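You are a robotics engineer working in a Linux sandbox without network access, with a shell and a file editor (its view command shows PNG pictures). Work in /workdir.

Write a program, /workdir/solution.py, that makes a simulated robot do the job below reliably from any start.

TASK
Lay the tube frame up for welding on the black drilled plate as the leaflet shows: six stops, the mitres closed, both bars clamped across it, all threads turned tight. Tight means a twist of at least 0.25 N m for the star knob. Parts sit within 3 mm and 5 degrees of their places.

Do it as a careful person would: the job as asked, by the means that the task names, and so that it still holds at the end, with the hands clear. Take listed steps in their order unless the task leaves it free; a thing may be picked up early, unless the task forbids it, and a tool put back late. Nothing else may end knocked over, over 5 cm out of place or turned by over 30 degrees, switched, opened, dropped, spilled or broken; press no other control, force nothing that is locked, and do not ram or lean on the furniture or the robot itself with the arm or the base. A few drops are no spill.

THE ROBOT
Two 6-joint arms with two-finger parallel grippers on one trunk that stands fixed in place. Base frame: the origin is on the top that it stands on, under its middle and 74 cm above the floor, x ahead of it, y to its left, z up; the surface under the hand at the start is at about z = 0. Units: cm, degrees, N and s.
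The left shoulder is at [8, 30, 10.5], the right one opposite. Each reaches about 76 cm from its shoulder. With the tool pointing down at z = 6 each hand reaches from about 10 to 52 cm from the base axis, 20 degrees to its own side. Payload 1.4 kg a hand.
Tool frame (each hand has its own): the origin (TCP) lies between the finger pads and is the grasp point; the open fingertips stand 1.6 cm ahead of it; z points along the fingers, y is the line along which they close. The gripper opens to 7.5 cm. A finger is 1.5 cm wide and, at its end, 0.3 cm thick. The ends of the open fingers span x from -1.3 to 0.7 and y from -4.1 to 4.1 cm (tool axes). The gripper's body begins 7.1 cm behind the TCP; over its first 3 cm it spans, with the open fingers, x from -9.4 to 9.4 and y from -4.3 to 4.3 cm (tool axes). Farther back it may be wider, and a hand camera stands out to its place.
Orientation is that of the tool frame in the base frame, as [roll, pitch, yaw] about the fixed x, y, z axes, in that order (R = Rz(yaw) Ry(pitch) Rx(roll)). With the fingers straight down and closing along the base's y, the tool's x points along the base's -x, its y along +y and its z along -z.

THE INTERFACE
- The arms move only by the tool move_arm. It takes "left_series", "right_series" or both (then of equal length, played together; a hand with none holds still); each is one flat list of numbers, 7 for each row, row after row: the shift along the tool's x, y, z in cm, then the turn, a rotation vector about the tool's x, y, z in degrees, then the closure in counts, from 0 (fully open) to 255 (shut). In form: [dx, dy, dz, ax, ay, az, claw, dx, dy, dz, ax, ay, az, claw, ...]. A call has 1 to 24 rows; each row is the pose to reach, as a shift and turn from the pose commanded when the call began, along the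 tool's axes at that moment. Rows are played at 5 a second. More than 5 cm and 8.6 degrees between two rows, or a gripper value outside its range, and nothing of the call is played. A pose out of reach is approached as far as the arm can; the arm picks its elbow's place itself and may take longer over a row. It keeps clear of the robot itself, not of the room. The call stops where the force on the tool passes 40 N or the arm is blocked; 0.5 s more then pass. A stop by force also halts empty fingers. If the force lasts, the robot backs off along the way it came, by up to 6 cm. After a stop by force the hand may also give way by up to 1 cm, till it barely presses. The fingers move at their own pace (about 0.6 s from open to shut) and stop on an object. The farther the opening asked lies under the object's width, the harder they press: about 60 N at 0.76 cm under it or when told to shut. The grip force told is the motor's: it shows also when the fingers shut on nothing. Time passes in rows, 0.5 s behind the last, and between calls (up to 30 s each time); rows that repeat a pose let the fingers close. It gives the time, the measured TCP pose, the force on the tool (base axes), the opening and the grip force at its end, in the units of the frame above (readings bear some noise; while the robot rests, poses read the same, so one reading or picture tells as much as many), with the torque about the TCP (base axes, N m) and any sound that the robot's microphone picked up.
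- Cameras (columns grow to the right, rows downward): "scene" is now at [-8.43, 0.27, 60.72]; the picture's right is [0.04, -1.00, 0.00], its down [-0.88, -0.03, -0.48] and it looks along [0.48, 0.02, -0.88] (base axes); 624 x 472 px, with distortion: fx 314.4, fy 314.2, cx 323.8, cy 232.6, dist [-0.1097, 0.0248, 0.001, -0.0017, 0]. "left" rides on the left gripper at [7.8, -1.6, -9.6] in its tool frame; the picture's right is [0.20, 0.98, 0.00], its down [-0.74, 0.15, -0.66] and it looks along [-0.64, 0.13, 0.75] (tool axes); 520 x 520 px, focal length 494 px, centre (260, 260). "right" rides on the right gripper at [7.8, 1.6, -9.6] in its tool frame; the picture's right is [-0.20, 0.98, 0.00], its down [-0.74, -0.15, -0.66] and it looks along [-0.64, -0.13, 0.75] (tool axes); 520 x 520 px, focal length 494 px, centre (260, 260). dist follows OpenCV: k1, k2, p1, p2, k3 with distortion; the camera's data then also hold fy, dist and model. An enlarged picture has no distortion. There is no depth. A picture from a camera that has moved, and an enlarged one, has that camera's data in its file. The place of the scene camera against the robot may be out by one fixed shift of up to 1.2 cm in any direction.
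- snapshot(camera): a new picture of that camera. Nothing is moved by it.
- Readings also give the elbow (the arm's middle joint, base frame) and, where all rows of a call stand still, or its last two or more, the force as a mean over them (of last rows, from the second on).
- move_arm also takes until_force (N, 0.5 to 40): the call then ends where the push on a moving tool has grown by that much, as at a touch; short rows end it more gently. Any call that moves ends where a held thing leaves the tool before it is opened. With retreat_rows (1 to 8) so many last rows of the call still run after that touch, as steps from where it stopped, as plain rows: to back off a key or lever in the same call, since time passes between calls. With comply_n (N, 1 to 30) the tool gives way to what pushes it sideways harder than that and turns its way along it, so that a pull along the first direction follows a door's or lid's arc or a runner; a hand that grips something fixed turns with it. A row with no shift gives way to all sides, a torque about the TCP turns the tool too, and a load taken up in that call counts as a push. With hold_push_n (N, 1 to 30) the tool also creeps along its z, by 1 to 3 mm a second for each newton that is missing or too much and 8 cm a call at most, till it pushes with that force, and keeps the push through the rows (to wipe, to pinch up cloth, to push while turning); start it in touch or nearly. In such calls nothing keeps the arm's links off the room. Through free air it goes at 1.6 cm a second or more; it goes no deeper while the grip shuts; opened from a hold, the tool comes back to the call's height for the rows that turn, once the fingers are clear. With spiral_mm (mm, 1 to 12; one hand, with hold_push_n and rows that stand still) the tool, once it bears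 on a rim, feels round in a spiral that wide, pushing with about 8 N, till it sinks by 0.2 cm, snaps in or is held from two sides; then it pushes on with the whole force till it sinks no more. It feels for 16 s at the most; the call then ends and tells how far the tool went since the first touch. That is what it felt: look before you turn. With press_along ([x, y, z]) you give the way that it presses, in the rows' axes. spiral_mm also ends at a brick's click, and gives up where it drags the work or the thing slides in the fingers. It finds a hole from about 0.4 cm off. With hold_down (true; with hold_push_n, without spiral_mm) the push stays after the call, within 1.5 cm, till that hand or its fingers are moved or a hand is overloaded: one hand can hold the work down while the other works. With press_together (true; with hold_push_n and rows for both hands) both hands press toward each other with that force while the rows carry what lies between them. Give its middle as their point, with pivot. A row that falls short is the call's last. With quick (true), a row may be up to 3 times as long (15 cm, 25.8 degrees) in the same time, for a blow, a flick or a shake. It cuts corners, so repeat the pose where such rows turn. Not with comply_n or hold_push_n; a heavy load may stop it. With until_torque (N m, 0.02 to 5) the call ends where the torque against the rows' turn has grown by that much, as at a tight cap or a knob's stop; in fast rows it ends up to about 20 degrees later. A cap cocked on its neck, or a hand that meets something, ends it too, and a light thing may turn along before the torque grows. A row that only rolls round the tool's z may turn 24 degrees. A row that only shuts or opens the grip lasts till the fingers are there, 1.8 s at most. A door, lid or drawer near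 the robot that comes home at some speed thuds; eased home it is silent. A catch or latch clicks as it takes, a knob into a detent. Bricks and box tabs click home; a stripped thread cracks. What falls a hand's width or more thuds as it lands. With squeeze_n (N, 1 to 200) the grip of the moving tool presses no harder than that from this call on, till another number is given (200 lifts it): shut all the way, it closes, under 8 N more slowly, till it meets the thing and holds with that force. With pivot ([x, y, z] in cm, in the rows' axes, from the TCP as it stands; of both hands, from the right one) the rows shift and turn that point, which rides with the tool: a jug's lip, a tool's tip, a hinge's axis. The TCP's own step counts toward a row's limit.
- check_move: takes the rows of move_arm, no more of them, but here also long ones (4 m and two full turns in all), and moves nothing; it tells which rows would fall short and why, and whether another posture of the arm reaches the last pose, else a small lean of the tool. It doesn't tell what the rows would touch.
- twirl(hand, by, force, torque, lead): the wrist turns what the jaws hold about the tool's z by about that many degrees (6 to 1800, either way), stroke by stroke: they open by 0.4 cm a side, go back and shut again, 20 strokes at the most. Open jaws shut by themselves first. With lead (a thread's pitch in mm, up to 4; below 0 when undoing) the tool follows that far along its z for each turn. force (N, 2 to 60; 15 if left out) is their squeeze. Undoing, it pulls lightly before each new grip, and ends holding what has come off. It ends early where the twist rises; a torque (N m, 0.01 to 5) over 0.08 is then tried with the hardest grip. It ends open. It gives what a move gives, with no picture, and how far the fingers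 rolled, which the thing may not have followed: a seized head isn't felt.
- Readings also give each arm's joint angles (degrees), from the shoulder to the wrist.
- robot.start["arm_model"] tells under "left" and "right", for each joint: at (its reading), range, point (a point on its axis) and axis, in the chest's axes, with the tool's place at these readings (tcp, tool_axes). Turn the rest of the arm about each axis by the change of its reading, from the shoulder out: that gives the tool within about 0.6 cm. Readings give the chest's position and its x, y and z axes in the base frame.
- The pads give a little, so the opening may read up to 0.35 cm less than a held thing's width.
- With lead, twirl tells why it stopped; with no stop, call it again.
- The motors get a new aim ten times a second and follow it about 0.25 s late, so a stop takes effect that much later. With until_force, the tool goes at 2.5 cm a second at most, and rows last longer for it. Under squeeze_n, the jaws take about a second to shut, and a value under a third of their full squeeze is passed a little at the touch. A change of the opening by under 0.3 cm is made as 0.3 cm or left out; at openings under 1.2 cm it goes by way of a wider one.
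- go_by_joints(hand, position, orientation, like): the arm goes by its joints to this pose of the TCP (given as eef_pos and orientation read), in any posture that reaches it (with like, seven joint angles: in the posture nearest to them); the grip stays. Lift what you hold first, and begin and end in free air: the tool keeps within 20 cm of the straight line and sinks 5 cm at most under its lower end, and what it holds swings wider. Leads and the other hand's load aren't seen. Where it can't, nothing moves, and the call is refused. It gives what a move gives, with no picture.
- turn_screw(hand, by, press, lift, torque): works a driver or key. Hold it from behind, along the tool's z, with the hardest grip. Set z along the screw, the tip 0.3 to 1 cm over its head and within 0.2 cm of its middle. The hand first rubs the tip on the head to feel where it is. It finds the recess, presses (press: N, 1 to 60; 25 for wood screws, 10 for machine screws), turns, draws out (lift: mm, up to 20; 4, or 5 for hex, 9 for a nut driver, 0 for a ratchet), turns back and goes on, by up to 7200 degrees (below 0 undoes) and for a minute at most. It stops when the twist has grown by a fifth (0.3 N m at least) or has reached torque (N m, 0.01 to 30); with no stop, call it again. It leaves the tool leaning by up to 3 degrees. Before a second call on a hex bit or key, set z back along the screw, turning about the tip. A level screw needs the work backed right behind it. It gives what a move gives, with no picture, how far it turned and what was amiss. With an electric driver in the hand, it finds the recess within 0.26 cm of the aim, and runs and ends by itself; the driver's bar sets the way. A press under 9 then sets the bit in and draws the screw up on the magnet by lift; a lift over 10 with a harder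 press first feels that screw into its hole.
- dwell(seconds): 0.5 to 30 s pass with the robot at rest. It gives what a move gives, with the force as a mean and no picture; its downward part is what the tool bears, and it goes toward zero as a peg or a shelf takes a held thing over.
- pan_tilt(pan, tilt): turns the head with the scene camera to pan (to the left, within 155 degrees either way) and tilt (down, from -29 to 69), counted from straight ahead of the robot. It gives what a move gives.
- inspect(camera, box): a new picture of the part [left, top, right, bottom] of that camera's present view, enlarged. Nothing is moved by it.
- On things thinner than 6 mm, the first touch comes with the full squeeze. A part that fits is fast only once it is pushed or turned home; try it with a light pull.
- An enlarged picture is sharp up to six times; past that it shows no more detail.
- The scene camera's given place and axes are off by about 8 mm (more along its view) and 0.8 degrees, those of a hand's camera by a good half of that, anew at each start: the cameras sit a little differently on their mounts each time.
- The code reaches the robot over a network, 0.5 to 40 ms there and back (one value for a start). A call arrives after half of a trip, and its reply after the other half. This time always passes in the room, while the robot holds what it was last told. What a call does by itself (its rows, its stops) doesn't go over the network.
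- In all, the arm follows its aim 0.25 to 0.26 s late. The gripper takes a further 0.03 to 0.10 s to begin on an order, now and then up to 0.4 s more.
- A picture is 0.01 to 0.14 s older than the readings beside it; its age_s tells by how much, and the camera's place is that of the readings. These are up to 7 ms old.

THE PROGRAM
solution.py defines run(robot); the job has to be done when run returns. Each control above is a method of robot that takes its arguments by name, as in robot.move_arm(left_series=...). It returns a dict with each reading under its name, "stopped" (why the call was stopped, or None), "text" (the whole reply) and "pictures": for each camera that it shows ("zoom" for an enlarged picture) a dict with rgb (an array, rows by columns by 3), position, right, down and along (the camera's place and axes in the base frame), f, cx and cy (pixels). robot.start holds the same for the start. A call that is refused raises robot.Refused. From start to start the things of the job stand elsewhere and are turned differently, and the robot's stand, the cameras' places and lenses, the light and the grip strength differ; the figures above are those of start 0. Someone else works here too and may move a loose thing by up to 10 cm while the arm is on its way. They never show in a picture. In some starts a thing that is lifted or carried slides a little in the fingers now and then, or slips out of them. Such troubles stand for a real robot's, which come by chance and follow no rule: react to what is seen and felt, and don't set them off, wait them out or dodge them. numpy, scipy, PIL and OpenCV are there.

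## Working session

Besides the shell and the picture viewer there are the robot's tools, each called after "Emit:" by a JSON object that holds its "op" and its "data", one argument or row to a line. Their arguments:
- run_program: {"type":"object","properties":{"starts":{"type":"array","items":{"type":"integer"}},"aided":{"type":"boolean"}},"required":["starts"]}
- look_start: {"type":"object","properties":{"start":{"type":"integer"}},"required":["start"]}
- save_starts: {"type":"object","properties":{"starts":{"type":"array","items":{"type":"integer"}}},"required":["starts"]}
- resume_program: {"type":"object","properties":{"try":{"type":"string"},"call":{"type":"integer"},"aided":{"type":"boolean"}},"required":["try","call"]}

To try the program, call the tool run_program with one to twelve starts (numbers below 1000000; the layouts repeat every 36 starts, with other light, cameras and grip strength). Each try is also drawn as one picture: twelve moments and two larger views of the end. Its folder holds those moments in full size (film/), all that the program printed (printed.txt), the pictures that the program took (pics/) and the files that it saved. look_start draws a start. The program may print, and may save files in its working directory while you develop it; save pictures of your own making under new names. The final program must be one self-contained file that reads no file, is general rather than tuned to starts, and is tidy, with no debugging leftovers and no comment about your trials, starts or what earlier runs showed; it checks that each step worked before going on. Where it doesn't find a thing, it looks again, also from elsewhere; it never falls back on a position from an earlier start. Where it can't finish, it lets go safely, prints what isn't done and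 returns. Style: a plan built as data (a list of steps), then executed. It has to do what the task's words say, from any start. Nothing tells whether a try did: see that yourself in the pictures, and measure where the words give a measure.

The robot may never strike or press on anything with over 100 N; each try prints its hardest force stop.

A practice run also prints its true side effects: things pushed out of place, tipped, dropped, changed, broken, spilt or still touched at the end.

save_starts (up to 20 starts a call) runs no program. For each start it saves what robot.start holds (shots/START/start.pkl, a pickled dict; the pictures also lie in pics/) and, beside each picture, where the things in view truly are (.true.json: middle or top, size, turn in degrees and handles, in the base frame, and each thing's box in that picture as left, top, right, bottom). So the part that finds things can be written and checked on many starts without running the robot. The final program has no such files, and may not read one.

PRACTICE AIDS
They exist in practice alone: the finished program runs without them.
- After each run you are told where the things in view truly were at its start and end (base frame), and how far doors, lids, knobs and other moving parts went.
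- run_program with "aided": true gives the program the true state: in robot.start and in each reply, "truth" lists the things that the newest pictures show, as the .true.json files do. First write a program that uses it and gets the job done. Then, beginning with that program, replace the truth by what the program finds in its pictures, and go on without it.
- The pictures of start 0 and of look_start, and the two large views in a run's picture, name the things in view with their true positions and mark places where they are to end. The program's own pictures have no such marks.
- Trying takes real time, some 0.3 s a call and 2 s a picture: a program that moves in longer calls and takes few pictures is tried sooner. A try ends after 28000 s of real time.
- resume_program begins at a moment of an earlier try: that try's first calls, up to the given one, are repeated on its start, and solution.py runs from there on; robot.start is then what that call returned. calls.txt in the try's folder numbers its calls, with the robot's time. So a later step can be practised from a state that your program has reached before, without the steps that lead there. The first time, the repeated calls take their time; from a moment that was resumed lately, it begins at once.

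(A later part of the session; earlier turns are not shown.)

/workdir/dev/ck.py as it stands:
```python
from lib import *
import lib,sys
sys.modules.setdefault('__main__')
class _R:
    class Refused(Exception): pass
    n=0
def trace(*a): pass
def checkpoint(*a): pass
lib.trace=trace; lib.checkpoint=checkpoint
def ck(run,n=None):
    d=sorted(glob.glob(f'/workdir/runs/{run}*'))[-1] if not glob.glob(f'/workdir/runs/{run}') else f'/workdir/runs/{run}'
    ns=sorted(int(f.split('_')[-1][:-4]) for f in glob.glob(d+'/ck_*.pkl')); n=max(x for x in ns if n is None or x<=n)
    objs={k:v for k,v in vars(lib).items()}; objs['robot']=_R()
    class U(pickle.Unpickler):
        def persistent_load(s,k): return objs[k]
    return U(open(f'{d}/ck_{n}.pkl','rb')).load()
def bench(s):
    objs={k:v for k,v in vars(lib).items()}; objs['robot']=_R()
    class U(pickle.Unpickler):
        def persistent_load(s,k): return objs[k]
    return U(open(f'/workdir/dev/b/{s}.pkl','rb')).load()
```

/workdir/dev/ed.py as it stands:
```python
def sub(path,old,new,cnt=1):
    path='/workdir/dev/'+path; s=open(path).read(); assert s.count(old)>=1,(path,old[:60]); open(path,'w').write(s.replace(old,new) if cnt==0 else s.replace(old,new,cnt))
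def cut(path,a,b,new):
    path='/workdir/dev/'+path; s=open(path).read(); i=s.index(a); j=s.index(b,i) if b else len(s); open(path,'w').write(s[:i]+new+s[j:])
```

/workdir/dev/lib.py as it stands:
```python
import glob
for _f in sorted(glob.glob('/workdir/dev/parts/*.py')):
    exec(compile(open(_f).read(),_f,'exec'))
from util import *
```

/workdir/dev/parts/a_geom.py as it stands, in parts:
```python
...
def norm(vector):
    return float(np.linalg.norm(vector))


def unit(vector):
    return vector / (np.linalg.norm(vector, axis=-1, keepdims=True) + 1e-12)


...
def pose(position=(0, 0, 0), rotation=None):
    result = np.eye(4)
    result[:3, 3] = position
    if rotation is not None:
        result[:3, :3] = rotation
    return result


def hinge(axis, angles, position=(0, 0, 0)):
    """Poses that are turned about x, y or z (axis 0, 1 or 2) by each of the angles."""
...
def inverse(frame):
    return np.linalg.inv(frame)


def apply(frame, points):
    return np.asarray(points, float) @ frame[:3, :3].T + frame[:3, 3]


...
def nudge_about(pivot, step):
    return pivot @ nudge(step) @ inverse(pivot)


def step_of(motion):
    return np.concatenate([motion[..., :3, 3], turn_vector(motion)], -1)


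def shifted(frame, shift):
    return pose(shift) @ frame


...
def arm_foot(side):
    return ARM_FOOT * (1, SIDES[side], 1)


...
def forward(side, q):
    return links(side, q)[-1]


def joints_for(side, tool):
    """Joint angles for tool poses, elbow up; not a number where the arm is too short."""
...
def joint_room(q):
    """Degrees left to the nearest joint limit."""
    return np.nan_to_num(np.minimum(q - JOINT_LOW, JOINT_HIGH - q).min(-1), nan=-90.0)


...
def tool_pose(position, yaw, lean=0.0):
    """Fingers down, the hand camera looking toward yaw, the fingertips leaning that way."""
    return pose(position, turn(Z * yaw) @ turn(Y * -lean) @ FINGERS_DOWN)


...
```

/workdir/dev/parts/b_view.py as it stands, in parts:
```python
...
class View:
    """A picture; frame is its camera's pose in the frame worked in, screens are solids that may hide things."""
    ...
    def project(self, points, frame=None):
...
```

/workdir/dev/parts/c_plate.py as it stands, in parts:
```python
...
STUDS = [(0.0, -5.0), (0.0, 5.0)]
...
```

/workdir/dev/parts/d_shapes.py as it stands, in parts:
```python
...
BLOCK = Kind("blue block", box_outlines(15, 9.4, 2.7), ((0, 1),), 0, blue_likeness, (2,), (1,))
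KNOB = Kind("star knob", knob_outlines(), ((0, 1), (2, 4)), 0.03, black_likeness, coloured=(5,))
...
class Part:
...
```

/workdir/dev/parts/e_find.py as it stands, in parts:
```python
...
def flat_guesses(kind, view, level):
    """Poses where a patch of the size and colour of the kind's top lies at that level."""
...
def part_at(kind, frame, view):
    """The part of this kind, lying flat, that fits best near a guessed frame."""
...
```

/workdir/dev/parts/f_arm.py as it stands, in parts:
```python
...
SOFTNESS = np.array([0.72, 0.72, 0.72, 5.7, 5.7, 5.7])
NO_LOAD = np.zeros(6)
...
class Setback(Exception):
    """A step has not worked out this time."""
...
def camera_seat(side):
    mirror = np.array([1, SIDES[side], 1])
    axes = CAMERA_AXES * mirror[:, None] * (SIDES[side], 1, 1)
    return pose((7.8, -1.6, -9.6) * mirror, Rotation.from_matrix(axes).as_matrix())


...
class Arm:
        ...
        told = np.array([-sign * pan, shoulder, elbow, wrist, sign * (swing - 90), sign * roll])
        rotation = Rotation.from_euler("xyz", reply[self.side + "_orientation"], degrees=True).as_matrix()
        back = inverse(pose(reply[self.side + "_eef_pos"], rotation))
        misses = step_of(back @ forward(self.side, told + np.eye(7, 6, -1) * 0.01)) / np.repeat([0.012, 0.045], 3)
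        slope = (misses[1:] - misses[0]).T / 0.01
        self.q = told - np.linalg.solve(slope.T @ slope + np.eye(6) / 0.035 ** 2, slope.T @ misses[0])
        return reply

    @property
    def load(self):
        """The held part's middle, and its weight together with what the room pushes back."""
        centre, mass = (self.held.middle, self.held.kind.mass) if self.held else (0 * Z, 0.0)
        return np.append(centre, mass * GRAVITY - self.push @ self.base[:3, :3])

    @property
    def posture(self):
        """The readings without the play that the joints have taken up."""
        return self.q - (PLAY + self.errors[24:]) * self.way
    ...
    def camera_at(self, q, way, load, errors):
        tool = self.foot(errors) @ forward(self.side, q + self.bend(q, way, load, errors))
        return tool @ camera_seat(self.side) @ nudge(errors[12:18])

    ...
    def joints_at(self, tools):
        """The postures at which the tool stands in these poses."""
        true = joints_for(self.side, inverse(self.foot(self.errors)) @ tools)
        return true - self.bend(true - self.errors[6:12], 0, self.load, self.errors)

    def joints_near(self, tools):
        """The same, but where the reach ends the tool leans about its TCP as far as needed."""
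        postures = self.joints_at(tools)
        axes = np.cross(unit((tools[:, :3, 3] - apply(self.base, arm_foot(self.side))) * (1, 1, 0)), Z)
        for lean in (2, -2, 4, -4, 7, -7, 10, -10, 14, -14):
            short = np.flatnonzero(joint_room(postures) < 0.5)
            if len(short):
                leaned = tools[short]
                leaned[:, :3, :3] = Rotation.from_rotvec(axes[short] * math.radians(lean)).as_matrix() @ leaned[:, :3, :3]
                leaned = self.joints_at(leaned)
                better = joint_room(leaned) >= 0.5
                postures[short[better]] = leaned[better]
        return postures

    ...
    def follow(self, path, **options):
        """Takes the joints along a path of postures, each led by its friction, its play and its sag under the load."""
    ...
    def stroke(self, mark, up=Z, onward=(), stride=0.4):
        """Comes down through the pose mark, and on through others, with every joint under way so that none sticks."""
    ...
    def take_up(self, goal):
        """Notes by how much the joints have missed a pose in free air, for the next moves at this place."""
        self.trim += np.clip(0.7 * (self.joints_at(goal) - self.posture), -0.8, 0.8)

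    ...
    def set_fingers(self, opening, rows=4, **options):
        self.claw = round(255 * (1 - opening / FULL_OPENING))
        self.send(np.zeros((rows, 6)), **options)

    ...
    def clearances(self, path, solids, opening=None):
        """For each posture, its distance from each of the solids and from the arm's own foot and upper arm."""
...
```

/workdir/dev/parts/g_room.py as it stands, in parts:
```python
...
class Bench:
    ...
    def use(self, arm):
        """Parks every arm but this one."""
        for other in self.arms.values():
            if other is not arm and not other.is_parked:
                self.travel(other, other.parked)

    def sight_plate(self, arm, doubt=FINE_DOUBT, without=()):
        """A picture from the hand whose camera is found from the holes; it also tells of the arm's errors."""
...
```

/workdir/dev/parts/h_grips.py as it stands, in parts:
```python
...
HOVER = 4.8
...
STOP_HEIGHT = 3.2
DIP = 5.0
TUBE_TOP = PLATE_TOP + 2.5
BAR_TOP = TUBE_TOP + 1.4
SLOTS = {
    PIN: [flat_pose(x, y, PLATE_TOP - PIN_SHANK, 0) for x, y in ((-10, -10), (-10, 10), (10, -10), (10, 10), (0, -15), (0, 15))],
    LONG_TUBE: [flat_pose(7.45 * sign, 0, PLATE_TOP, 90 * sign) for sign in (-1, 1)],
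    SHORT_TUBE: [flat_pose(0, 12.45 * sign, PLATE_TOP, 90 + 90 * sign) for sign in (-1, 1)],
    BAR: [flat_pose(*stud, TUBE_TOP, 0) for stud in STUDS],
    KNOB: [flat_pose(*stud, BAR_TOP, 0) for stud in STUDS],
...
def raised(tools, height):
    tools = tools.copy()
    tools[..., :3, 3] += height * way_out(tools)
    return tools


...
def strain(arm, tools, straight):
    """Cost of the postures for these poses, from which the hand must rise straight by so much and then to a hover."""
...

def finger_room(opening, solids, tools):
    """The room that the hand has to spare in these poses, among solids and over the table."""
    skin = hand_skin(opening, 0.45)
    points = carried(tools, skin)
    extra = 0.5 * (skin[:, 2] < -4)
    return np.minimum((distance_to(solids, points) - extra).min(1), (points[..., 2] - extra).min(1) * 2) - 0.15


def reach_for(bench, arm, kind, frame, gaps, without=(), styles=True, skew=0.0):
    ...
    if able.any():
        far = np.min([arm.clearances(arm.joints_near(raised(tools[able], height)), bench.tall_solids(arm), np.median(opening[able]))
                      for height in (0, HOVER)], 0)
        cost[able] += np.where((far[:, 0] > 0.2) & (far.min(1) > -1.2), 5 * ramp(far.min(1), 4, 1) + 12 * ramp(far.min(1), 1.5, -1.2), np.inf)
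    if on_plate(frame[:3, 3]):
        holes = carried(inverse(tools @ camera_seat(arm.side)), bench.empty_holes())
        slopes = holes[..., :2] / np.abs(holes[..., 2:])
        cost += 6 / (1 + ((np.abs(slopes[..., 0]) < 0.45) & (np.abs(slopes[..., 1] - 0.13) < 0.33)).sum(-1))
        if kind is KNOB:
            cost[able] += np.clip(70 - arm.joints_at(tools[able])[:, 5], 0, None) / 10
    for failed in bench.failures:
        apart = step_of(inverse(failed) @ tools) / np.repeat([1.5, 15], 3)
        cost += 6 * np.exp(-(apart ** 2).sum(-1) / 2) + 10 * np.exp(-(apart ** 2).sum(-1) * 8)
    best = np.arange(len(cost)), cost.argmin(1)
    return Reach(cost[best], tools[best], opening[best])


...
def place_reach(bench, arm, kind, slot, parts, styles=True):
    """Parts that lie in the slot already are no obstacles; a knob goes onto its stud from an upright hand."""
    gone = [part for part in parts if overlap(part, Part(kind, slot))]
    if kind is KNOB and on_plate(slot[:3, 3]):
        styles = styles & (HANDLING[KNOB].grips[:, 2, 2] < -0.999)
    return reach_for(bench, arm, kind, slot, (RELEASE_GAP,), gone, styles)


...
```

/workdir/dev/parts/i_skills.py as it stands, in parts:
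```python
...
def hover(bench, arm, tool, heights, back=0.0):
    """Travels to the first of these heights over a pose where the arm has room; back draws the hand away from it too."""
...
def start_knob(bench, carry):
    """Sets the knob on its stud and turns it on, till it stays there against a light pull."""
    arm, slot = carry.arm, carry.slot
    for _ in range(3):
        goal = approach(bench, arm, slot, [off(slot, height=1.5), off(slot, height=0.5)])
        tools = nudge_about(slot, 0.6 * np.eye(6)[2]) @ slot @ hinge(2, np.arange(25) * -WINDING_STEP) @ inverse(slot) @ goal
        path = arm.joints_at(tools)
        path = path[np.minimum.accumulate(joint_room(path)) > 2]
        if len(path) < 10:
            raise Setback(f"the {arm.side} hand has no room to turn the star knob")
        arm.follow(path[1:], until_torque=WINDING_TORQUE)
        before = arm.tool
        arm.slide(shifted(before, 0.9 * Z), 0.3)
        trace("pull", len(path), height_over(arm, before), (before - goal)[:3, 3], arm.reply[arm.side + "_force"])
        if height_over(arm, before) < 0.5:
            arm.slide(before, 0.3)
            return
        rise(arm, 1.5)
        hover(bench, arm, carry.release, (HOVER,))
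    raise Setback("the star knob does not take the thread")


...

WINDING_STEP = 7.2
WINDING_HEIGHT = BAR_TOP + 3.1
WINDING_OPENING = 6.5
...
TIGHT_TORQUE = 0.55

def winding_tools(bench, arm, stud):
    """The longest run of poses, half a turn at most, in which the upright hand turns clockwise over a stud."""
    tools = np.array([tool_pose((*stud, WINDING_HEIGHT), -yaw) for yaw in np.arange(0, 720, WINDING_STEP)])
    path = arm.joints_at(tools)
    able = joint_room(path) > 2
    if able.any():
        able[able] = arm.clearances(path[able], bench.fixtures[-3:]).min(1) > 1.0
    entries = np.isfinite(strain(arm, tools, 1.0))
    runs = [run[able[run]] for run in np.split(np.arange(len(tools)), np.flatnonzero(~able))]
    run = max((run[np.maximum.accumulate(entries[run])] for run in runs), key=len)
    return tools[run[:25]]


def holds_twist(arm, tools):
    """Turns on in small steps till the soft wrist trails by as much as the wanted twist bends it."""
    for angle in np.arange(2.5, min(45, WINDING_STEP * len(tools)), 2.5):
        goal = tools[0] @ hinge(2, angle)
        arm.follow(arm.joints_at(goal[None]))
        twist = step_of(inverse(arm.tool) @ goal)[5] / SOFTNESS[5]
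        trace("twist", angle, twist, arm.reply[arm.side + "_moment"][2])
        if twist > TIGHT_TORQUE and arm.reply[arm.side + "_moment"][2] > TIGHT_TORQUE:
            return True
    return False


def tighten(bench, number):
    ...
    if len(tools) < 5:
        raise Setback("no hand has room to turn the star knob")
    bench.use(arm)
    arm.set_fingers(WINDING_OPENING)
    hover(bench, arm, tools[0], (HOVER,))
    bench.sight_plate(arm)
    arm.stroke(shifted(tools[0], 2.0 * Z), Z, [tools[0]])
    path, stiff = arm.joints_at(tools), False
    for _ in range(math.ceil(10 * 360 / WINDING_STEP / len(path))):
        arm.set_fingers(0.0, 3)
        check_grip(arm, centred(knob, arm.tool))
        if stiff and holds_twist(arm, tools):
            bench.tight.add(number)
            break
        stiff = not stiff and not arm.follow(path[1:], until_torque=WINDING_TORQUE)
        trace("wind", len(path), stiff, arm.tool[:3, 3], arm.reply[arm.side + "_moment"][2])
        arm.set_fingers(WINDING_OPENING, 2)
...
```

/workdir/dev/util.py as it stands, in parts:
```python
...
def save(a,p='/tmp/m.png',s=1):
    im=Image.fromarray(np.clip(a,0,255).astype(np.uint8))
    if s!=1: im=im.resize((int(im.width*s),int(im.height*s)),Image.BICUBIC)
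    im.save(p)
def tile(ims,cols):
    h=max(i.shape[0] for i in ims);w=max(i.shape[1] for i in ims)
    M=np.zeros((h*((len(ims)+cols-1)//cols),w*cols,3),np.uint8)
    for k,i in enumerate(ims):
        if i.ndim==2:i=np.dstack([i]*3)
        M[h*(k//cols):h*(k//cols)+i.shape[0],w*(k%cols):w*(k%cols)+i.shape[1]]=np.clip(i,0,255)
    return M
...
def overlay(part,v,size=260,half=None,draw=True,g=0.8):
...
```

```bash
cd /workdir/dev; python3 - <<'E'
from ed import *
cut('parts/f_arm.py','    def joints_near(self, tools):','    @property\n    def parked','''    def joints_near(self, tools, room=0.5, leans=(2, -2, 4, -4, 7, -7, 10, -10, 14, -14)):
        """The same, but where the reach ends the tool leans about its TCP, by the first angle that leaves that room."""
        postures = self.joints_at(tools)
        axes = np.cross(unit((tools[:, :3, 3] - apply(self.base, arm_foot(self.side))) * (1, 1, 0)), Z)
        for lean in leans:
            short = np.flatnonzero(joint_room(postures) < room)
            if len(short):
                leaned = tools[short]
                leaned[:, :3, :3] = Rotation.from_rotvec(axes[short] * math.radians(lean)).as_matrix() @ leaned[:, :3, :3]
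                leaned = self.joints_at(leaned)
                better = joint_room(leaned) >= room
                postures[short[better]] = leaned[better]
        return postures

''')
sub('parts/f_arm.py',"self.trim += np.clip(0.7 * (self.joints_at(goal) - self.posture), -0.8, 0.8)","self.trim += np.clip(0.7 * (self.joints_near(goal[None])[0] - self.posture), -0.8, 0.8)")
sub('parts/h_grips.py','''def finger_room(''','''def winding_path(arm, tool, axis):
    """Postures in which the hand turns clockwise from a pose about an upright axis, half a turn at most.

    Far out it leans a little, to leave the wrist room.
    """
    tools = pose(axis) @ hinge(2, np.arange(25) * -WINDING_STEP) @ pose(-axis) @ tool
    path = arm.joints_near(tools, 3.0, np.arange(0.5, 5.1, 0.5))
    return path[np.minimum.accumulate(joint_room(path)) > 2]


def finger_room(''')
sub('parts/h_grips.py','''        if kind is KNOB:
            cost[able] += np.clip(70 - arm.joints_at(tools[able])[:, 5], 0, None) / 10
''','''    if kind is KNOB and frame[2, 3] > TUBE_TOP:
        steps = np.array([len(winding_path(arm, tool, frame[:3, 3])) for tool in raised(tools[able], 0.6)])
        cost[able] += np.where(steps > 10, (25 - steps) / 2, np.inf)
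''')
sub('parts/h_grips.py',"DIP = 5.0\n","DIP = 5.0\nWINDING_STEP = 7.2\n")
sub('parts/i_skills.py',"WINDING_STEP = 7.2\n","")
sub('parts/i_skills.py','''        tools = nudge_about(slot, 0.6 * np.eye(6)[2]) @ slot @ hinge(2, np.arange(25) * -WINDING_STEP) @ inverse(slot) @ goal
        path = arm.joints_at(tools)
        path = path[np.minimum.accumulate(joint_room(path)) > 2]
        if len(path) < 10:''','''        path = winding_path(arm, shifted(goal, 0.6 * Z), slot[:3, 3])
        if len(path) < 7:''')
cut('parts/i_skills.py','def winding_tools(','    for _ in range(math.ceil(10 * 360','''def winding_stroke(bench, arm, stud):
    """The longest stroke in which the hand can turn a knob on this stud: its first pose and its postures."""
    tools = np.array([tool_pose((*stud, WINDING_HEIGHT), yaw) for yaw in np.arange(0, 360, WINDING_STEP)])
    strokes = [(np.eye(4), np.zeros((0, 6)))]
    for tool in tools[np.isfinite(strain(arm, tools, 1.0))]:
        path = winding_path(arm, tool, tool[:3, 3])
        strokes.append((tool, path[np.minimum.accumulate(arm.clearances(path, bench.fixtures[-3:]).min(1)) > 1.0]))
    return max(strokes, key=lambda stroke: len(stroke[1]) - stroke[1][:, 3].max(initial=70) / 10)


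def holds_twist(arm, path):
    """Turns on in small steps till the soft wrist trails by as much as the wanted twist bends it."""
    for goal in [posture for pair in zip(path[:6], path[1:]) for posture in np.linspace(*pair, 4)[1:]]:
        arm.follow([goal])
        twist = step_of(inverse(forward(arm.side, arm.posture)) @ forward(arm.side, goal))[5] / SOFTNESS[5]
        trace("twist", twist, arm.reply[arm.side + "_moment"][2])
        if twist > TIGHT_TORQUE and arm.reply[arm.side + "_moment"][2] > TIGHT_TORQUE:
            return True
    return False


def tighten(bench, number):
    """Winds a started knob down, stroke by stroke, till it is tight."""
    knob = bench.placed[KNOB, number]
    strokes = {arm: winding_stroke(bench, arm, STUDS[number]) for arm in bench.arms.values()}
    arm = max(strokes, key=lambda arm: (len(strokes[arm][1]), -norm(apply(bench.base, arm_foot(arm.side))[:2] - STUDS[number])))
    (tool, path), stiff = strokes[arm], False
    if len(path) < 5:
        raise Setback("no hand has room to turn the star knob")
    bench.use(arm)
    arm.set_fingers(WINDING_OPENING)
    hover(bench, arm, tool, (HOVER,))
    bench.sight_plate(arm)
    arm.stroke(shifted(tool, 2.0 * Z), Z, [tool])
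    path = winding_path(arm, tool, tool[:3, 3])[:len(path)]
''')
sub('parts/i_skills.py',"holds_twist(arm, tools)","holds_twist(arm, path)")
E
cat > wind.py <<'E'
import sys,time
from ck import *
np.set_printoptions(precision=2,suppress=True,linewidth=170)
for s in (28,31,16,9,0,22):
    b=bench(s); out=[]
    for n,stud in enumerate(STUDS):
        r=[]
        for e in (0,-4.5):
            for a in b.arms.values(): a.errors[9]=e; a.other=None
            t=time.time(); st=[winding_stroke(b,a,stud) for a in b.arms.values()]
            r.append(([len(x[1]) for x in st],[round(place_reach(b,a,KNOB,SLOTS[KNOB][n],[]).cost.min(),1) for a in b.arms.values()]))
        out.append((apply(inverse(b.base),np.append(stud,0))[:2].round().tolist(),str(r).replace('np.float64','')))
    print(s,out,round(time.time()-t))
E
OMP_NUM_THREADS=1 python3 wind.py
```

```text
28 [([34.0, -10.0], '[([0, 25], [(inf), (5.4)]), ([0, 25], [(inf), (5.9)])]'), ([35.0, 0.0], '[([25, 25], [(6.4), (6.2)]), ([11, 0], [(14.0), (inf)])]')] 0
31 [([35.0, -10.0], '[([0, 25], [(inf), (5.4)]), ([0, 25], [(inf), (5.9)])]'), ([35.0, 0.0], '[([25, 25], [(6.5), (6.4)]), ([0, 0], [(14.6), (inf)])]')] 0
16 [([35.0, -13.0], '[([0, 25], [(inf), (5.3)]), ([0, 25], [(inf), (5.8)])]'), ([35.0, -3.0], '[([9, 25], [(inf), (6.1)]), ([0, 25], [(inf), (7.5)])]')] 0
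9 [([35.0, -13.0], '[([0, 25], [(inf), (5.3)]), ([0, 25], [(inf), (5.7)])]'), ([35.0, -3.0], '[([9, 25], [(inf), (6.0)]), ([0, 25], [(inf), (7.1)])]')] 0
0 [([29.0, 1.0], '[([25, 25], [(5.4), (5.8)]), ([25, 25], [(6.0), (6.7)])]'), ([29.0, 11.0], '[([25, 0], [(5.5), (inf)]), ([25, 0], [(5.8), (inf)])]')] 1
22 [([34.0, -35.0], '[([0, 25], [(inf), (5.2)]), ([0, 25], [(inf), (5.5)])]'), ([34.0, -25.0], '[([0, 25], [(inf), (5.4)]), ([0, 25], [(inf), (5.8)])]')] 1
```

```bash
cd /workdir/dev; cat parts/e_find.py; sed -n 110,215p parts/d_shapes.py; for s in 12 17; do grep -E "search|stock|SETBACK|STEP" ../runs/034_start$s/trace.txt | cut -c1-170 | head -40; done
```

```text
# ---------------------------------------------------------------- finding things

ZONE_LOW, ZONE_HIGH = np.array([-42.0, -63.0]), np.array([40.0, 63.0])
LEAFLET_HALF = 21.1
LEAFLET_RISE = np.array([13.6, 0.0, 26.4])


def peaks_of(score, floor, apart, most):
    """Cells of the highest scores over floor, some way apart."""
    top = (score > floor) & (score >= cv2.dilate(score, np.ones((2 * apart + 1,) * 2, np.uint8)))
    cells = np.argwhere(top)
    return cells[np.argsort(-score[top])[:most]]


def on_plate(points, margin=0.0):
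    return (np.abs(np.asarray(points)[..., :2]) < PLATE_HALF + margin).all(-1)


def flat_guesses(kind, view, level):
    """Poses where a patch of the size and colour of the kind's top lies at that level."""
    density = 2.5
    low, high = (ZONE_LOW, ZONE_HIGH) if level == 0 else (-PLATE_HALF - 8, PLATE_HALF + 8)
    grid = level_grid(low, high, level + kind.size[2], density)
    shown = view.shows(grid.reshape(-1, 3)).reshape(grid.shape[:2])
    colour = view.likeness(steel_likeness if kind is PIN else kind.likeness, view.project(grid)) * shown
    layers = np.dstack([colour, shown]).astype(np.float32)
    along, across = kind.size[0] / 2 - 0.4, kind.size[1] / 2 - 0.3
    cells = level_grid((-along - across - 2,) * 2, (along + across + 2,) * 2, 0, density)
    cells -= cells[len(cells) // 2, len(cells) // 2]
    best, turned = np.zeros(shown.shape, np.float32), np.zeros(shown.shape)
    for yaw in np.arange(0, 180, 3.0) if kind.oblong else [0.0]:
        local = np.abs(cells @ turn(Z * yaw))
        outside = np.maximum(local[..., 0] - along, local[..., 1] - across)
        inner, outer = (cv2.filter2D(layers, -1, (zone / zone.sum()).astype(np.float32))
                        for zone in (outside < 0, (outside > 0.7) & (outside < 1.6)))
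        score = inner[..., 0] / np.maximum(inner[..., 1], 0.6) - 0.7 * (outer[..., 0] + 0.1) / (outer[..., 1] + 0.1)
        turned[score > best] = yaw
        best = np.maximum(best, score)
    spins = (0, 17, 34) if kind is KNOB else (0, 180) if kind in (LONG_TUBE, SHORT_TUBE) else (0,)
    return [flat_pose(*grid[tuple(cell)][:2], level, turned[tuple(cell)] + spin)
            for cell in peaks_of(best, 0.2, 3, 16) if on_plate(grid[tuple(cell)]) == (level > 0) for spin in spins]


def red_spots(view):
    """Pixels of the red patches that could be a pin's ring."""
    red = in_batches(lambda rows: red_likeness(rows, view.table.mean((0, 1))).astype(np.float32), view.colour, 100)
    red = cv2.GaussianBlur(red, (0, 0), 1.0)
    _, _, stats, middles = cv2.connectedComponentsWithStats(cv2.dilate((red > 0.25).astype(np.uint8), np.ones((3, 3))))
    middles, areas = middles[1:], stats[1:, cv2.CC_STAT_AREA]
    points = view.on_level(middles, 4.5)
    scales = np.array([view.scale_at(point) for point in points])
    inside = ((points[:, :2] > ZONE_LOW) & (points[:, :2] < ZONE_HIGH)).all(1)
    return middles[inside & (areas > 0.12 * scales ** 2) & (areas < 7 * scales ** 2) & view.shows(points)]


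def stands(pin):
    """Whether a pin at the height of the holes is in one."""
    return abs(pin.frame[2, 3] - PLATE_TOP + PIN_SHANK) > 1 or np.linalg.norm((HOLES - pin.frame[:3, 3])[:, :2], axis=1).min() < 0.35


def pin_at(pixel, view):
    """The pin, standing, leaning or lying, that best explains a red patch."""
    levels = [0.0] + [PLATE_TOP, PLATE_TOP - PIN_SHANK] * bool(on_plate(view.on_level(pixel, PLATE_TOP + 2), 2))

    def attempt(level, tilt, toward):
        rotation = turn(Z * toward) @ turn(Y * tilt)
        foot = level + (1.2 if tilt == 90 else 0.7 * math.sin(math.radians(tilt)))
        band = view.on_level(pixel, foot + 4.5 * rotation[2, 2])
        part = slide_part(Part(PIN, pose(band - 4.5 * rotation[:, 2], rotation)), view, 1.5)
        swing = (0.1, 0.1, 0.1) if tilt == 0 else (0.1, 0.1, 12) if tilt == 90 else (12, 12, 0.1)
        return fit_part(part, [view], (0.5, 0.5, 0.05, *swing), pose(part.middle) if tilt == 90 else None)

    best = max(filter(stands, (attempt(level, 0, 0) for level in levels)), key=lambda part: part.merit)
    if best.support < 0.75:
        others = [attempt(level, tilt, toward) for level in levels[:2] for tilt, count in ((20, 8), (45, 8), (90, 18))
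                  for toward in np.arange(count) * 360 / count]
        best = max([best] + others, key=lambda part: part.merit - 0.07 * (part.tilt > 3))
    return best


def overlap(first, second):
    """Whether two parts would take up the same room."""
    core = apply(first.frame, first.kind.middle + np.outer(np.linspace(-0.3, 0.3, 7), first.kind.size * (1, 0, 0)))
    return distance_to(second.solids, core).min() < 0.3


def clash(first, second, view):
    """Whether two parts would take up the same room, or are one part seen at two distances."""
    tops = [view.project(apply(part.frame, 1.7 * part.kind.middle)) for part in (first, second)]
    twins = first.kind is second.kind and norm(tops[0] - tops[1]) < view.scale_at(first.middle)
    return twins or overlap(first, second) or overlap(second, first)


def part_at(kind, frame, view):
    """The part of this kind, lying flat, that fits best near a guessed frame."""
    part = Part(kind, frame)
    for window, reaches in ((1.6, (0.45, 0.3)), (2.4 * kind.oblong, (0.3, 0.15, 0.08))):
        part = slide_part(part, view, window) if window else part
        part = fit_part(part, [view], (0.5, 0.5, 0.03, 0.1, 0.1, 12), reaches=reaches)
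    return part


def surest(found, known, view):
    """The best of all that clash, the surest first."""
    kept = []
    for part in sorted(found, key=lambda part: -part.merit):
        if not any(clash(part, other, view) for other in [*known, *kept]):
            kept.append(part)
    return kept


def find_parts(view, kinds, known):
    """Parts of these kinds that the view shows besides the known ones."""
    found = []
    if PIN in kinds:
        taken = [view.project(apply(part.frame, 4.5 * Z)) for part in known if part.kind is PIN]
        found += [pin_at(pixel, view) for pixel in red_spots(view)
                  if all(norm(pixel - other) > 1.5 * view.scale_at(view.on_level(pixel, 4.5)) for other in taken)]
    found += [part_at(kind, frame, view) for kind in kinds for level in (0.0, PLATE_TOP) for frame in flat_guesses(kind, view, level)
              if not any(overlap(Part(kind, frame), part) for part in known)]
    found += [part_at(part.kind, part.frame @ hinge(2, spin), view) for part in surest(found, known, view)
              if part.kind.oblong and part.merit < 0.65 and part.colour > 0.6 for spin in (-8, -4, 4, 8)]
    return [part for part in surest(found, known, view)
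            if part.merit > (0.3 if part.kind in (BAR, BLOCK) and part.colour > 0.85 else 0.6 if part.kind is KNOB else 0.45)]


def find_leaflet(view):
    """Solid of the leaflet's stand, from where its lower corners part from the table."""
    rise = unit(LEAFLET_RISE)
    border = [(Y * y, -rise) for y in np.linspace(-20, 20, 15)]
    border += [(Y * sign * LEAFLET_HALF + rise * up, Y * sign) for sign in (-1, 1) for up in np.linspace(0.7, 9, 8)]
    inner, outer = (np.array([point + way * step for point, way in border]) for step in (-0.4, 0.4))
    places = level_grid((12, -16), (28, 16), 0, 2.5).reshape(-1, 1, 3)
    best = (-1.0, None)
    for yaw in np.arange(-24, 24.1, 1.5):
        paper, beside = (view.likeness(steel_likeness, view.project(places + points @ turn(Z * -yaw))) for points in (inner, outer))
        score = (paper * (1 - beside)).mean(1)
        if score.max() > best[0]:
            best = (score.max(), flat_pose(*places[score.argmax(), 0], yaw))
    stand = slab((-0.3, 19.5), (-LEAFLET_HALF - 0.3, LEAFLET_HALF + 0.3), (0, 27), (LEAFLET_RISE[0] - 0.3, 19.5))
    return moved(solid(stand), best[1])


def plate_solids():
    return [solid(slab((-12.5, 12.5), (-17.5, 17.5), (0, PLATE_TOP))), solid(slab((-1.6, 1.6), (-20, 20), (0, 1.0))),
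            *(moved(post(0.5, PLATE_TOP, STUD_TOP), pose((*stud, 0))) for stud in STUDS)]


def stand_solids(base):
    """The plates under the arms, and the head's foot and mast."""
    pieces = [slab((-4, 4), (-10, 10), (0, 0.5)) + arm_foot(side) for side in SIDES]
    pieces += [[ring(5.5, 0, 12), ring(4.2, 9, 12)], [ring(2.8, 8, 12), ring(2.8, 55, 12) - 14 * X]]
    return [moved(solid(corners), base) for corners in pieces]


def base_from(view):
    """The robot's base frame in the plate's, from a scene view whose camera has been fitted."""
    yaw = heading((view.frame @ inverse(view.told))[:, 0])
    return flat_pose(*(view.frame[:3, 3] - turn(Z * yaw) @ view.told[:3, 3])[:2], 0, yaw)
KIT = {PIN: 6, LONG_TUBE: 2, SHORT_TUBE: 2, BAR: 2, KNOB: 2}


@dataclass(eq=False)
class Part:
    kind: Kind
    frame: np.ndarray
    support: float = 0.0
    colour: float = 0.0
    seen: float = 0.0
    ends: float = 1.0

    @property
    def middle(self):
        return apply(self.frame, self.kind.middle)

    @property
    def solids(self):
        return [moved(tier, self.frame) for tier in self.kind.tiers]

    @property
    def tilt(self):
        return angle_between(self.frame[:3, 2], Z)

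    @property
    def merit(self):
        return self.support * min(1.0, self.colour + 0.2) * self.seen ** 0.2 * (0.5 + 0.5 * self.ends)


def visible_edges(part, view):
    """Edge points that the view should show (in the part's frame), their pixels and normals, and their share of all."""
    points, directions = part.kind.outline(apply(inverse(part.frame), view.frame[:3, 3]))
    shown = view.shows(apply(part.frame, points))
    pixels, ahead = (view.project(apply(part.frame, points[shown] + step * directions[shown])) for step in (0, 0.01))
    return points[shown], pixels, unit(ahead - pixels)[:, ::-1] * (1, -1), shown.mean()


def visible_paint(part, view):
    points = apply(part.frame, part.kind.painted(apply(inverse(part.frame), view.frame[:3, 3])))
    return view.project(points[view.shows(points)])


def judge(part, views):
    """Notes how much of the part is in view, and how well its edges, its ends and its colour bear it out."""
    hits, places, colours, shares = [], [], [], []
    for view in views:
        points, pixels, normals, share = visible_edges(part, view)
        shares.append(share)
        if len(pixels) > 8:
            scale = view.scale_at(part.middle)
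            offset, found = find_edges(view.shade, pixels, normals, 2.0 + scale / 20, 0, 0.012)
            hits += list(found & (np.abs(offset) < 0.7 + scale / 24))
            places += list(np.where(np.abs(points[:, 1]) < 1.2, points[:, 0], 0))
            paint = visible_paint(part, view)
            colours += list(view.likeness(part.kind.likeness, paint)) if len(paint) else []
    part.support, part.colour, part.seen = np.mean(hits or 0), (sum(colours) + 0.25) / (len(colours) + 0.5), max(shares)
    if part.kind.oblong:
        ends = [np.array(hits)[sign * np.array(places) > 3] for sign in (-1, 1)]
        part.ends = np.mean([end.mean() if len(end) > 3 else 0.5 for end in ends])
    return part


def slide_part(part, view, window, normal=Z):
    """The part shifted, by up to window and square to normal, to where its edges and colour show best."""
    _, pixels, normals, _ = visible_edges(part, view)
    paint = visible_paint(part, view)
    if len(pixels) < 10:
        return part
    scale = view.scale_at(part.middle)
    stride = max(1.0, scale / 12)
    steps = np.arange(-math.ceil(window * scale / stride), math.ceil(window * scale / stride) + 1) * stride
    shifts = np.stack(np.meshgrid(steps, steps), -1).reshape(-1, 2)
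    keep = np.linspace(0, len(pixels) - 1, min(len(pixels), 70)).astype(int)
    spots, across = pixels[keep, None] + shifts, normals[keep, None] * stride * 0.8
    change = reduce(np.maximum, cv2.split(cv2.absdiff(sample(view.shade, spots + across), sample(view.shade, spots - across))))
    score = (change / (change + 0.1)).mean(0) - 0.03 * (shifts ** 2).sum(1) / steps[-1] ** 2
    if len(paint):
        score += 0.4 * view.likeness(part.kind.likeness, paint[::len(paint) // 16 + 1, None] + shifts).mean(0)
    top = apply(part.frame, Z * part.kind.size[2] * 0.8)
    eye, ray = view.frame[:3, 3], view.rays(view.project(top) + shifts[score.argmax()])
    return Part(part.kind, shifted(part.frame, eye + ray * ((top - eye) @ normal) / (ray @ normal) - top))


def fit_part(part, views, spread, pivot=None, reaches=(0.3, 0.15, 0.08)):
    """The part moved so that its edges fit; spread tells how far it may shift and turn in the pivot's axes."""
    pivot = pose(part.frame[:3, 3]) if pivot is None else pivot
    step = np.zeros(6)
    for reach in reaches:
        trial, found = Part(part.kind, nudge_about(pivot, step) @ part.frame), []
        for view in views:
            points, pixels, normals, _ = visible_edges(trial, view)
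            if len(points) > 8:
                offset, good = find_edges(view.shade, pixels, normals, max(2.0, reach * view.scale_at(trial.middle)), 0, 0.01)
                found.append((view, points[good], (pixels + normals * offset[:, None])[good], normals[good]))
        if not found:
            break

        def residual(value):
            frame = nudge_about(pivot, value) @ part.frame
            return np.concatenate([((view.project(apply(frame, points)) - target) * normals).sum(1)
                                   for view, points, target, normals in found])

        step, _ = solve(residual, step, spread, 0.3 + 4 * reach, 3)
    return judge(Part(part.kind, nudge_about(pivot, step) @ part.frame), views)
[12] stock [('clamp ', 32.4, -64.9, 0.7, 0, 0.7), ('blue b', 31.1, -55.4, 1.4, 0, 0.63), ('clamp ', 38.9, -71.8, 0.7, 0, 0.42), ('long t', 38.1, -6.0, 1.2, 0, 0.95), ('lo
[12] STEP 0 look over the bench 0.00 0.00
[30] stock [('clamp ', 35.3, -70.4, 0.7, 0, 0.95), ('clamp ', 32.5, -64.9, 0.7, 0, 0.91), ('blue b', 31.0, -55.3, 1.4, 0, 0.82), ('long t', 38.1, -6.0, 1.2, 0, 0.97), ('l
[30] STEP 1 learn the left arm's errors 34.10 41.30
[53] STEP 2 learn the right arm's errors 116.20 41.30
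[79] STEP 3 find what the head does not see 130.60 184.20
[79] STEP 4 set the six stops 130.60 184.20
[205] STEP 5 lay the long tubes 130.60 402.10
[272] STEP 6 true up the long tubes 130.60 474.90
[272] STEP 7 lay the short tubes 130.60 474.90
[341] STEP 8 close the mitres 130.60 568.00
[407] STEP 9 check the frame 130.60 667.80
[419] STEP 10 lay the bars across 130.60 667.80
[464] STEP 11 square the bars 130.60 729.50
[464] STEP 12 start the star knobs 130.60 729.50
[467] SETBACK a star knob is not where it was
[499] stock [('blue b', 31.0, -55.3, 1.4, 0, 0.84), ('star k', 57.8, -61.3, 1.5, 0, 0.72)] {'star knob': 1}
[499] STEP 11 square the bars 735.40 749.40
[499] STEP 12 start the star knobs 735.40 749.40
[548] search right [-29.42 -28.94   0.  ] {'star knob': 1}
[551] search right [ 25.08 -24.96   0.  ] {'star knob': 1}
[553] search right [-21.9  -63.89   0.  ] {'star knob': 1}
[558] search left [-29.2  -15.15   0.  ] {'star knob': 1}
[560] search left [-0.53  0.26  0.  ] {'star knob': 1}
[562] search left [-0.4  42.13  0.  ] {'star knob': 1}
[565] search left [-29.23  25.05   0.  ] {'star knob': 1}
[568] search left [26.25 38.43  0.  ] {'star knob': 1}
[574] search right [ 21.04 -61.19   0.  ] {'star knob': 1}
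[577] search right [-23.21  54.26  -0.  ] {'star knob': 1}
[580] search right [ 23.33 -28.79   0.  ] {'star knob': 1}
[582] search right [11.83 14.34  0.  ] {'star knob': 1}
[584] search right [ 50.3  -46.94   0.  ] {'star knob': 1}
[587] search right [27.62 48.46  0.  ] {'star knob': 1}
[587] SETBACK no star knob is found that can be gripped
[619] stock [('blue b', 31.0, -55.3, 1.4, 0, 0.84)] {'star knob': 1}
[619] STEP 11 square the bars 949.50 963.80
[619] STEP 12 start the star knobs 949.50 963.80
[621] search right [-38.3  -47.74   0.  ] {'star knob': 1}
[626] search left [-34.2  -20.42   0.  ] {'star knob': 1}
[632] search right [27.72 -0.62  0.  ] {'star knob': 1}
[12] stock [('clamp ', 11.8, -61.7, 0.7, 0, 0.82), ('clamp ', 5.6, -45.2, 0.7, 0, 0.8), ('long t', 30.6, 2.9, 1.2, 0, 0.93), ('long t', 37.9, 10.9, 1.2, 0, 0.88), ('short
[12] STEP 0 look over the bench 0.00 0.00
[30] stock [('clamp ', 5.6, -45.2, 0.7, 0, 0.8), ('blue b', 30.1, -46.4, 1.4, 0, 0.77), ('clamp ', 11.8, -61.6, 0.7, 0, 0.59), ('star k', 44.4, -59.2, 1.5, 0, 0.99), ('lo
[30] STEP 1 learn the left arm's errors 34.90 45.80
[53] STEP 2 learn the right arm's errors 121.70 45.80
[79] STEP 3 find what the head does not see 136.10 192.60
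[83] search right [-34.09 -28.76   0.  ] {'star knob': 1}
[86] search right [-17.81  56.39   0.  ] {'star knob': 1}
[89] search right [ 33.17 -40.11   0.  ] {'star knob': 1}
[91] search right [-22.78 -59.1    0.  ] {'star knob': 1}
[94] search right [15.05 -0.75  0.  ] {'star knob': 1}
[96] search right [-4.63 23.53  0.  ] {'star knob': 1}
[102] search left [-24.   -14.79   0.  ] {'star knob': 1}
[104] search left [32.63 43.02  0.  ] {'star knob': 1}
[107] search left [-36.93  25.69   0.  ] {'star knob': 1}
[113] search right [  1.81 -40.82   0.  ] {'star knob': 1}
[115] search right [ 7.94 24.82  0.  ] {'star knob': 1}
[117] search right [  2.7  -23.38  -0.  ] {'star knob': 1}
[123] search left [21.44 32.1   0.  ] {'star knob': 1}
[130] search right [-36.39  34.81   0.  ] {'star knob': 1}
[130] STEP 4 set the six stops 334.40 349.00
[256] SETBACK a stop pin is not where it was
[280] stock [('clamp ', 5.6, -45.2, 0.7, 0, 0.8), ('blue b', 30.1, -46.4, 1.4, 0, 0.78), ('clamp ', 11.8, -61.7, 0.7, 0, 0.52), ('star k', 44.4, -59.2, 1.5, 0, 0.99), ('s
[280] STEP 4 set the six stops 605.70 606.50
[302] STEP 5 lay the long tubes 667.10 606.50
[382] STEP 6 true up the long tubes 682.00 771.60
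[382] STEP 7 lay the short tubes 682.00 771.60
[483] STEP 8 close the mitres 890.70 948.30
[540] STEP 9 check the frame 890.70 1039.30
[552] STEP 10 lay the bars across 890.70 1039.30
[565] SETBACK a pose is out of the right arm's reach
[567] STEP 10 lay the bars across 1063.00 1064.00
[570] SETBACK a pose is out of the right arm's reach
[572] STEP 10 lay the bars across 1067.20 1068.10
[617] SETBACK a pose is out of the right arm's reach
[619] STEP 10 lay the bars across 1139.70 1140.60
[622] SETBACK a pose is out of the right arm's reach
[624] STEP 10 lay the bars across 1143.00 1144.00
[655] STEP 11 square the bars 1143.00 1186.80
[655] STEP 12 start the star knobs 1143.00 1186.80
```

```bash
cd /workdir/dev; python3 - <<'E'
from ed import *
sub('parts/i_skills.py',"for tool in tools[np.isfinite(strain(arm, tools, 1.0))]:","for tool in tools[joint_room(arm.joints_near(raised(tools, HOVER))) > 0]:")
sub('parts/i_skills.py',"""        strokes.append((tool, path[np.minimum.accumulate(arm.clearances(path, bench.fixtures[-3:]).min(1)) > 1.0]))
""","""        if len(path):
            strokes.append((tool, path[np.minimum.accumulate(arm.clearances(path, bench.fixtures[-3:]).min(1)) > 1.0]))
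""")
E
OMP_NUM_THREADS=1 python3 wind.py; ls ../runs/034_start12/pics | sed -n '1,3p;$p'; ls ../runs/034_start12/pics | wc -l; ls ../runs/034_start17/pics | grep png | sed -n '40,75p' | tr '\n' ' '; grep -n "snapshot" ../runs/034_start12/calls.txt | sed -n '95,200p' | cut -c1-60 | tr '\n' ';' | cut -c1-1500; cat util.py; grep "truth" ../runs/034_start12/trace.txt | tail -1 | cut -c1-1200
```

```text
28 [([34.0, -10.0], '[([0, 25], [(inf), (5.4)]), ([0, 25], [(inf), (5.9)])]'), ([35.0, 0.0], '[([25, 25], [(6.4), (6.2)]), ([12, 10], [(14.0), (inf)])]')] 1
31 [([35.0, -10.0], '[([0, 25], [(inf), (5.4)]), ([0, 25], [(inf), (5.9)])]'), ([35.0, 0.0], '[([25, 25], [(6.5), (6.4)]), ([11, 10], [(14.6), (inf)])]')] 2
16 [([35.0, -13.0], '[([0, 25], [(inf), (5.3)]), ([0, 25], [(inf), (5.8)])]'), ([35.0, -3.0], '[([9, 25], [(inf), (6.1)]), ([6, 25], [(inf), (7.5)])]')] 1
9 [([35.0, -13.0], '[([0, 25], [(inf), (5.3)]), ([0, 25], [(inf), (5.7)])]'), ([35.0, -3.0], '[([9, 25], [(inf), (6.0)]), ([6, 25], [(inf), (7.1)])]')] 1
0 [([29.0, 1.0], '[([25, 25], [(5.4), (5.8)]), ([25, 25], [(6.0), (6.7)])]'), ([29.0, 11.0], '[([25, 3], [(5.5), (inf)]), ([25, 0], [(5.8), (inf)])]')] 1
22 [([34.0, -35.0], '[([0, 25], [(inf), (5.2)]), ([0, 25], [(inf), (5.5)])]'), ([34.0, -25.0], '[([0, 25], [(inf), (5.4)]), ([0, 25], [(inf), (5.8)])]')] 1
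000_left.json
000_left.png
000_right.json
999_right.png
948
084_right.png 087_right.png 090_right.png 092_right.png 096_right.png 098_right.png 103_right.png 107_right.png 110_right.png 112_right.png 116_right.png 118_right.png 126_left.png 128_left.png 131_left.png 139_right.png 141_right.png 143_right.png 150_left.png 159_right.png 162_right.png 167_right.png 171_right.png 173_right.png 179_right.png 183_right.png 187_right.png 192_right.png 195_right.png 201_right.png 205_right.png 210_right.png 214_right.png 216_right.png 222_right.png 226_right.png 507:507 772.3 s snapshot;510:510 776.4 s snapshot;516:516 788.4 s snapshot;524:524 804.5 s snapshot;528:528 808.5 s snapshot;531:531 812.8 s snapshot;535:535 820.3 s snapshot;537:537 822.8 s snapshot;546:546 839.2 s snapshot;548:548 844.7 s snapshot;551:551 851.8 s snapshot;553:553 856.2 s snapshot;558:558 876.6 s snapshot;560:560 879.0 s snapshot;562:562 884.0 s snapshot;565:565 890.5 s snapshot;568:568 897.4 s snapshot;574:574 917.7 s snapshot;577:577 925.2 s snapshot;580:580 932.7 s snapshot;582:582 936.7 s snapshot;584:584 941.8 s snapshot;587:587 948.4 s snapshot;621:621 980.4 s snapshot;626:626 1001.0 s snapshot;632:632 1024.3 s snapshot;634:634 1029.7 s snapshot;636:636 1032.8 s snapshot;638:638 1037.9 s snapshot;640:640 1041.6 s snapshot;643:643 1051.0 s snapshot;645:645 1055.8 s snapshot;647:647 1058.1 s snapshot;650:650 1068.0 s snapshot;653:653 1077.9 s snapshot;660:660 1108.6 s snapshot;662:662 1112.7 s snapshot;697:697 1146.4 s snapshot;699:699 1149.9 s snapshot;701:701 1154.8 s snapshot;707:707 1178.8 s snapshot;709:709 1181.7 s snapshot;711:711 1185.1 s snapshot;713:713 1188.2 s snapshot;719:719 1209.7 s snapshot;722:722 1217.5 s snapshot;724:724 1221.8 s snapshot;726:726 1226.4 s snapshot;728:728 1230.1 s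 snapshot;730:730 1232.8 s snapshot;736:736 1257.3 s snapshot;770:770 1288.2 s snapshot;773:773 1294.8 s snapshot;775:775 1298.2 s snapshot;782:782 1324.8 s snapshot;787:787 1344.0 s snapshot;790:790 1350.5 s snapshot;792:792 1353.2 s snapshot;794:794 1357.9 s
import numpy as np, json, cv2, pickle, glob
from PIL import Image
np.set_printoptions(precision=3,suppress=True,linewidth=170)
def load(p):
    p=p[:-4] if p.endswith('.png') else p
    d=json.load(open(p+'.json')); d={k:(np.array(v) if isinstance(v,list) else v) for k,v in d.items()}
    d['rgb']=np.array(Image.open(p+'.png').convert('RGB')); return d
def save(a,p='/tmp/m.png',s=1):
    im=Image.fromarray(np.clip(a,0,255).astype(np.uint8))
    if s!=1: im=im.resize((int(im.width*s),int(im.height*s)),Image.BICUBIC)
    im.save(p)
def tile(ims,cols):
    h=max(i.shape[0] for i in ims);w=max(i.shape[1] for i in ims)
    M=np.zeros((h*((len(ims)+cols-1)//cols),w*cols,3),np.uint8)
    for k,i in enumerate(ims):
        if i.ndim==2:i=np.dstack([i]*3)
        M[h*(k//cols):h*(k//cols)+i.shape[0],w*(k%cols):w*(k%cols)+i.shape[1]]=np.clip(i,0,255)
    return M
def gridview(v,frame,half,z,den=60,gamma=0.7):
    import lib
    g=lib.level_grid((-half[0],-half[1]),half,z,den); im=lib.sample(v.rgb.astype(np.float32),v.project(lib.apply(frame,g)))
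    im=(255*(im/255)**gamma).astype(np.uint8).copy()
    for x in np.arange(-int(half[0]),half[0],0.5):
        for y in np.arange(-int(half[1]),half[1],0.5):
            cv2.circle(im,(int((y+half[1])*den),int((x+half[0])*den)),2 if (x%1==0 and y%1==0) else 1,(0,255,0) if x==0 or y==0 else (0,0,255),-1)
    return im
def overlay(part,v,size=260,half=None,draw=True,g=0.8):
    import lib
    s=v.scale_at(part.middle); h=half or max(part.kind.size)*0.62+0.3; z=size/(2*h*s); c=v.project(part.middle)
    M=np.array([[z,0,size/2-z*c[0]],[0,z,size/2-z*c[1]]]); im=cv2.warpAffine(v.rgb,M,(size,size),flags=cv2.INTER_CUBIC); im=(255*(im/255)**g).astype(np.uint8)
    if draw:
        _,px,n,_=lib.visible_edges(part,v)
        for p in px*z+M[:,2]: cv2.circle(im,(int(p[0]*16),int(p[1]*16)),10,(0,255,0),-1,cv2.LINE_AA,4)
        cv2.putText(im,f'{part.support:.2f} {part.colour:.2f} {part.seen:.2f}',(3,14),0,0.45,(255,255,0),1)
    return im
def plot(series,w=520,h=260,title='',lines=True):
    im=np.full((h,w,3),255,np.uint8); xs=np.concatenate([np.asarray(s[0],float) for s in series]); ys=np.concatenate([np.asarray(s[1],float) for s in series])
    x0,x1,y0,y1=xs.min(),xs.max()+1e-9,ys.min(),ys.max()+1e-9
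    f=lambda x,y:(int(10+(x-x0)/(x1-x0)*(w-20)),int(h-10-(y-y0)/(y1-y0)*(h-30)))
    cv2.line(im,f(x0,0),f(x1,0),(200,200,200)); cv2.line(im,f(0,y0),f(0,y1),(200,200,200))
    for (x,y),c in zip(series,[(200,0,0),(0,0,220),(0,150,0),(0,0,0)]):
        P=[f(a,b) for a,b in zip(x,y)]
        for p in P: cv2.circle(im,p,2,c,-1)
        if lines:
            for p,q in zip(P,P[1:]): cv2.line(im,p,q,c,1,cv2.LINE_AA)
    cv2.putText(im,f'{title} x {x0:.2f}..{x1:.2f} y {y0:.2f}..{y1:.2f}',(5,14),0,0.45,(0,0,0),1); return im
[990] truth [('stop p', 24.5, -19.0, 5.0, -100.0, 0), ('stop p', 24.5, -39.0, 5.0, -132.0, 0), ('stop p', 44.5, -19.0, 5.0, -123.0, 0), ('stop p', 34.5, -14.0, 5.0, 80.0, 0), ('stop p', 34.5, -44.0, 5.0, 73.0, 0), ('stop p', 44.5, -39.0, 5.0, -100.0, 0), ('long m', 26.9, -29.0, 5.8, -90.0, 0), ('long m', 42.1, -28.9, 5.8, 90.0, 0), ('short ', 34.4, -41.3, 5.8, 0.0, 0), ('short ', 34.5, -16.6, 5.8, 180.0, 0), ('orange', 34.4, -34.0, 7.7, -90.0, 0), ('orange', 34.6, -23.9, 7.7, -90.0, 0), ('star k', 49.1, -17.4, 1.5, -90.0, 0), ('star k', 34.5, -34.0, 10.7, 93.0, 0)]
```

```bash
cd /workdir/dev; cat > srch.py <<'E'
import sys,re,os
from ck import *
def views(run,b,target):
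    d=f'/workdir/runs/{run}'; out=[]
    for l in open(d+'/trace.txt'):
        m=re.match(r'\[(\d+)\] search (\w+)',l)
        if m:
            n,side=int(m[1]),m[2]; f=f'{d}/pics/{n:03d}_{side}.png'
            if not os.path.exists(f): continue
            v=View(load(f)); arm=b.arms[side]
            q=joints_for(side,v.told@inverse(camera_seat(side)))
            v.frame=arm.camera_at(q,0,NO_LOAD,arm.errors); v.n=n; v.side=side; v.q=q
            px=v.project(target)
            if apply(inverse(v.frame),target)[2]>0 and (px>0).all() and (px<520).all(): out.append(v)
    return out
if __name__=='__main__':
    ims=[]
    for run,t in (('034_start12',(49.1,-17.4,0)),('034_start17',(25.6,-38.5,0))):
        b=ck(run); p=Part(KNOB,pose(apply(b.base,t))); print(p.middle)
        for v in views(run,b,p.middle)[:12]:
            v.screens=b.fixtures+[s for x in b.loose for s in x.solids if x.kind is BLOCK]
            f=max((part_at(KNOB,p.frame@hinge(2,s),v) for s in (0,17,34)),key=lambda p:p.merit)
            g=[x for x in flat_guesses(KNOB,v,0) if norm(x[:3,3]-p.frame[:3,3])<2]
            print(v.n,len(g),f.frame[:3,3],round(f.merit,2),round(f.seen,2))
            ims.append(overlay(f,v,260,6))
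    save(tile(ims,6))
E
OMP_NUM_THREADS=1 python3 srch.py
```

```text
[13.632 11.467  1.5  ]
[ -9.104 -18.608   1.5  ]
96 3 [ -8.83  -19.492  -0.005] 0.74 0.4
```

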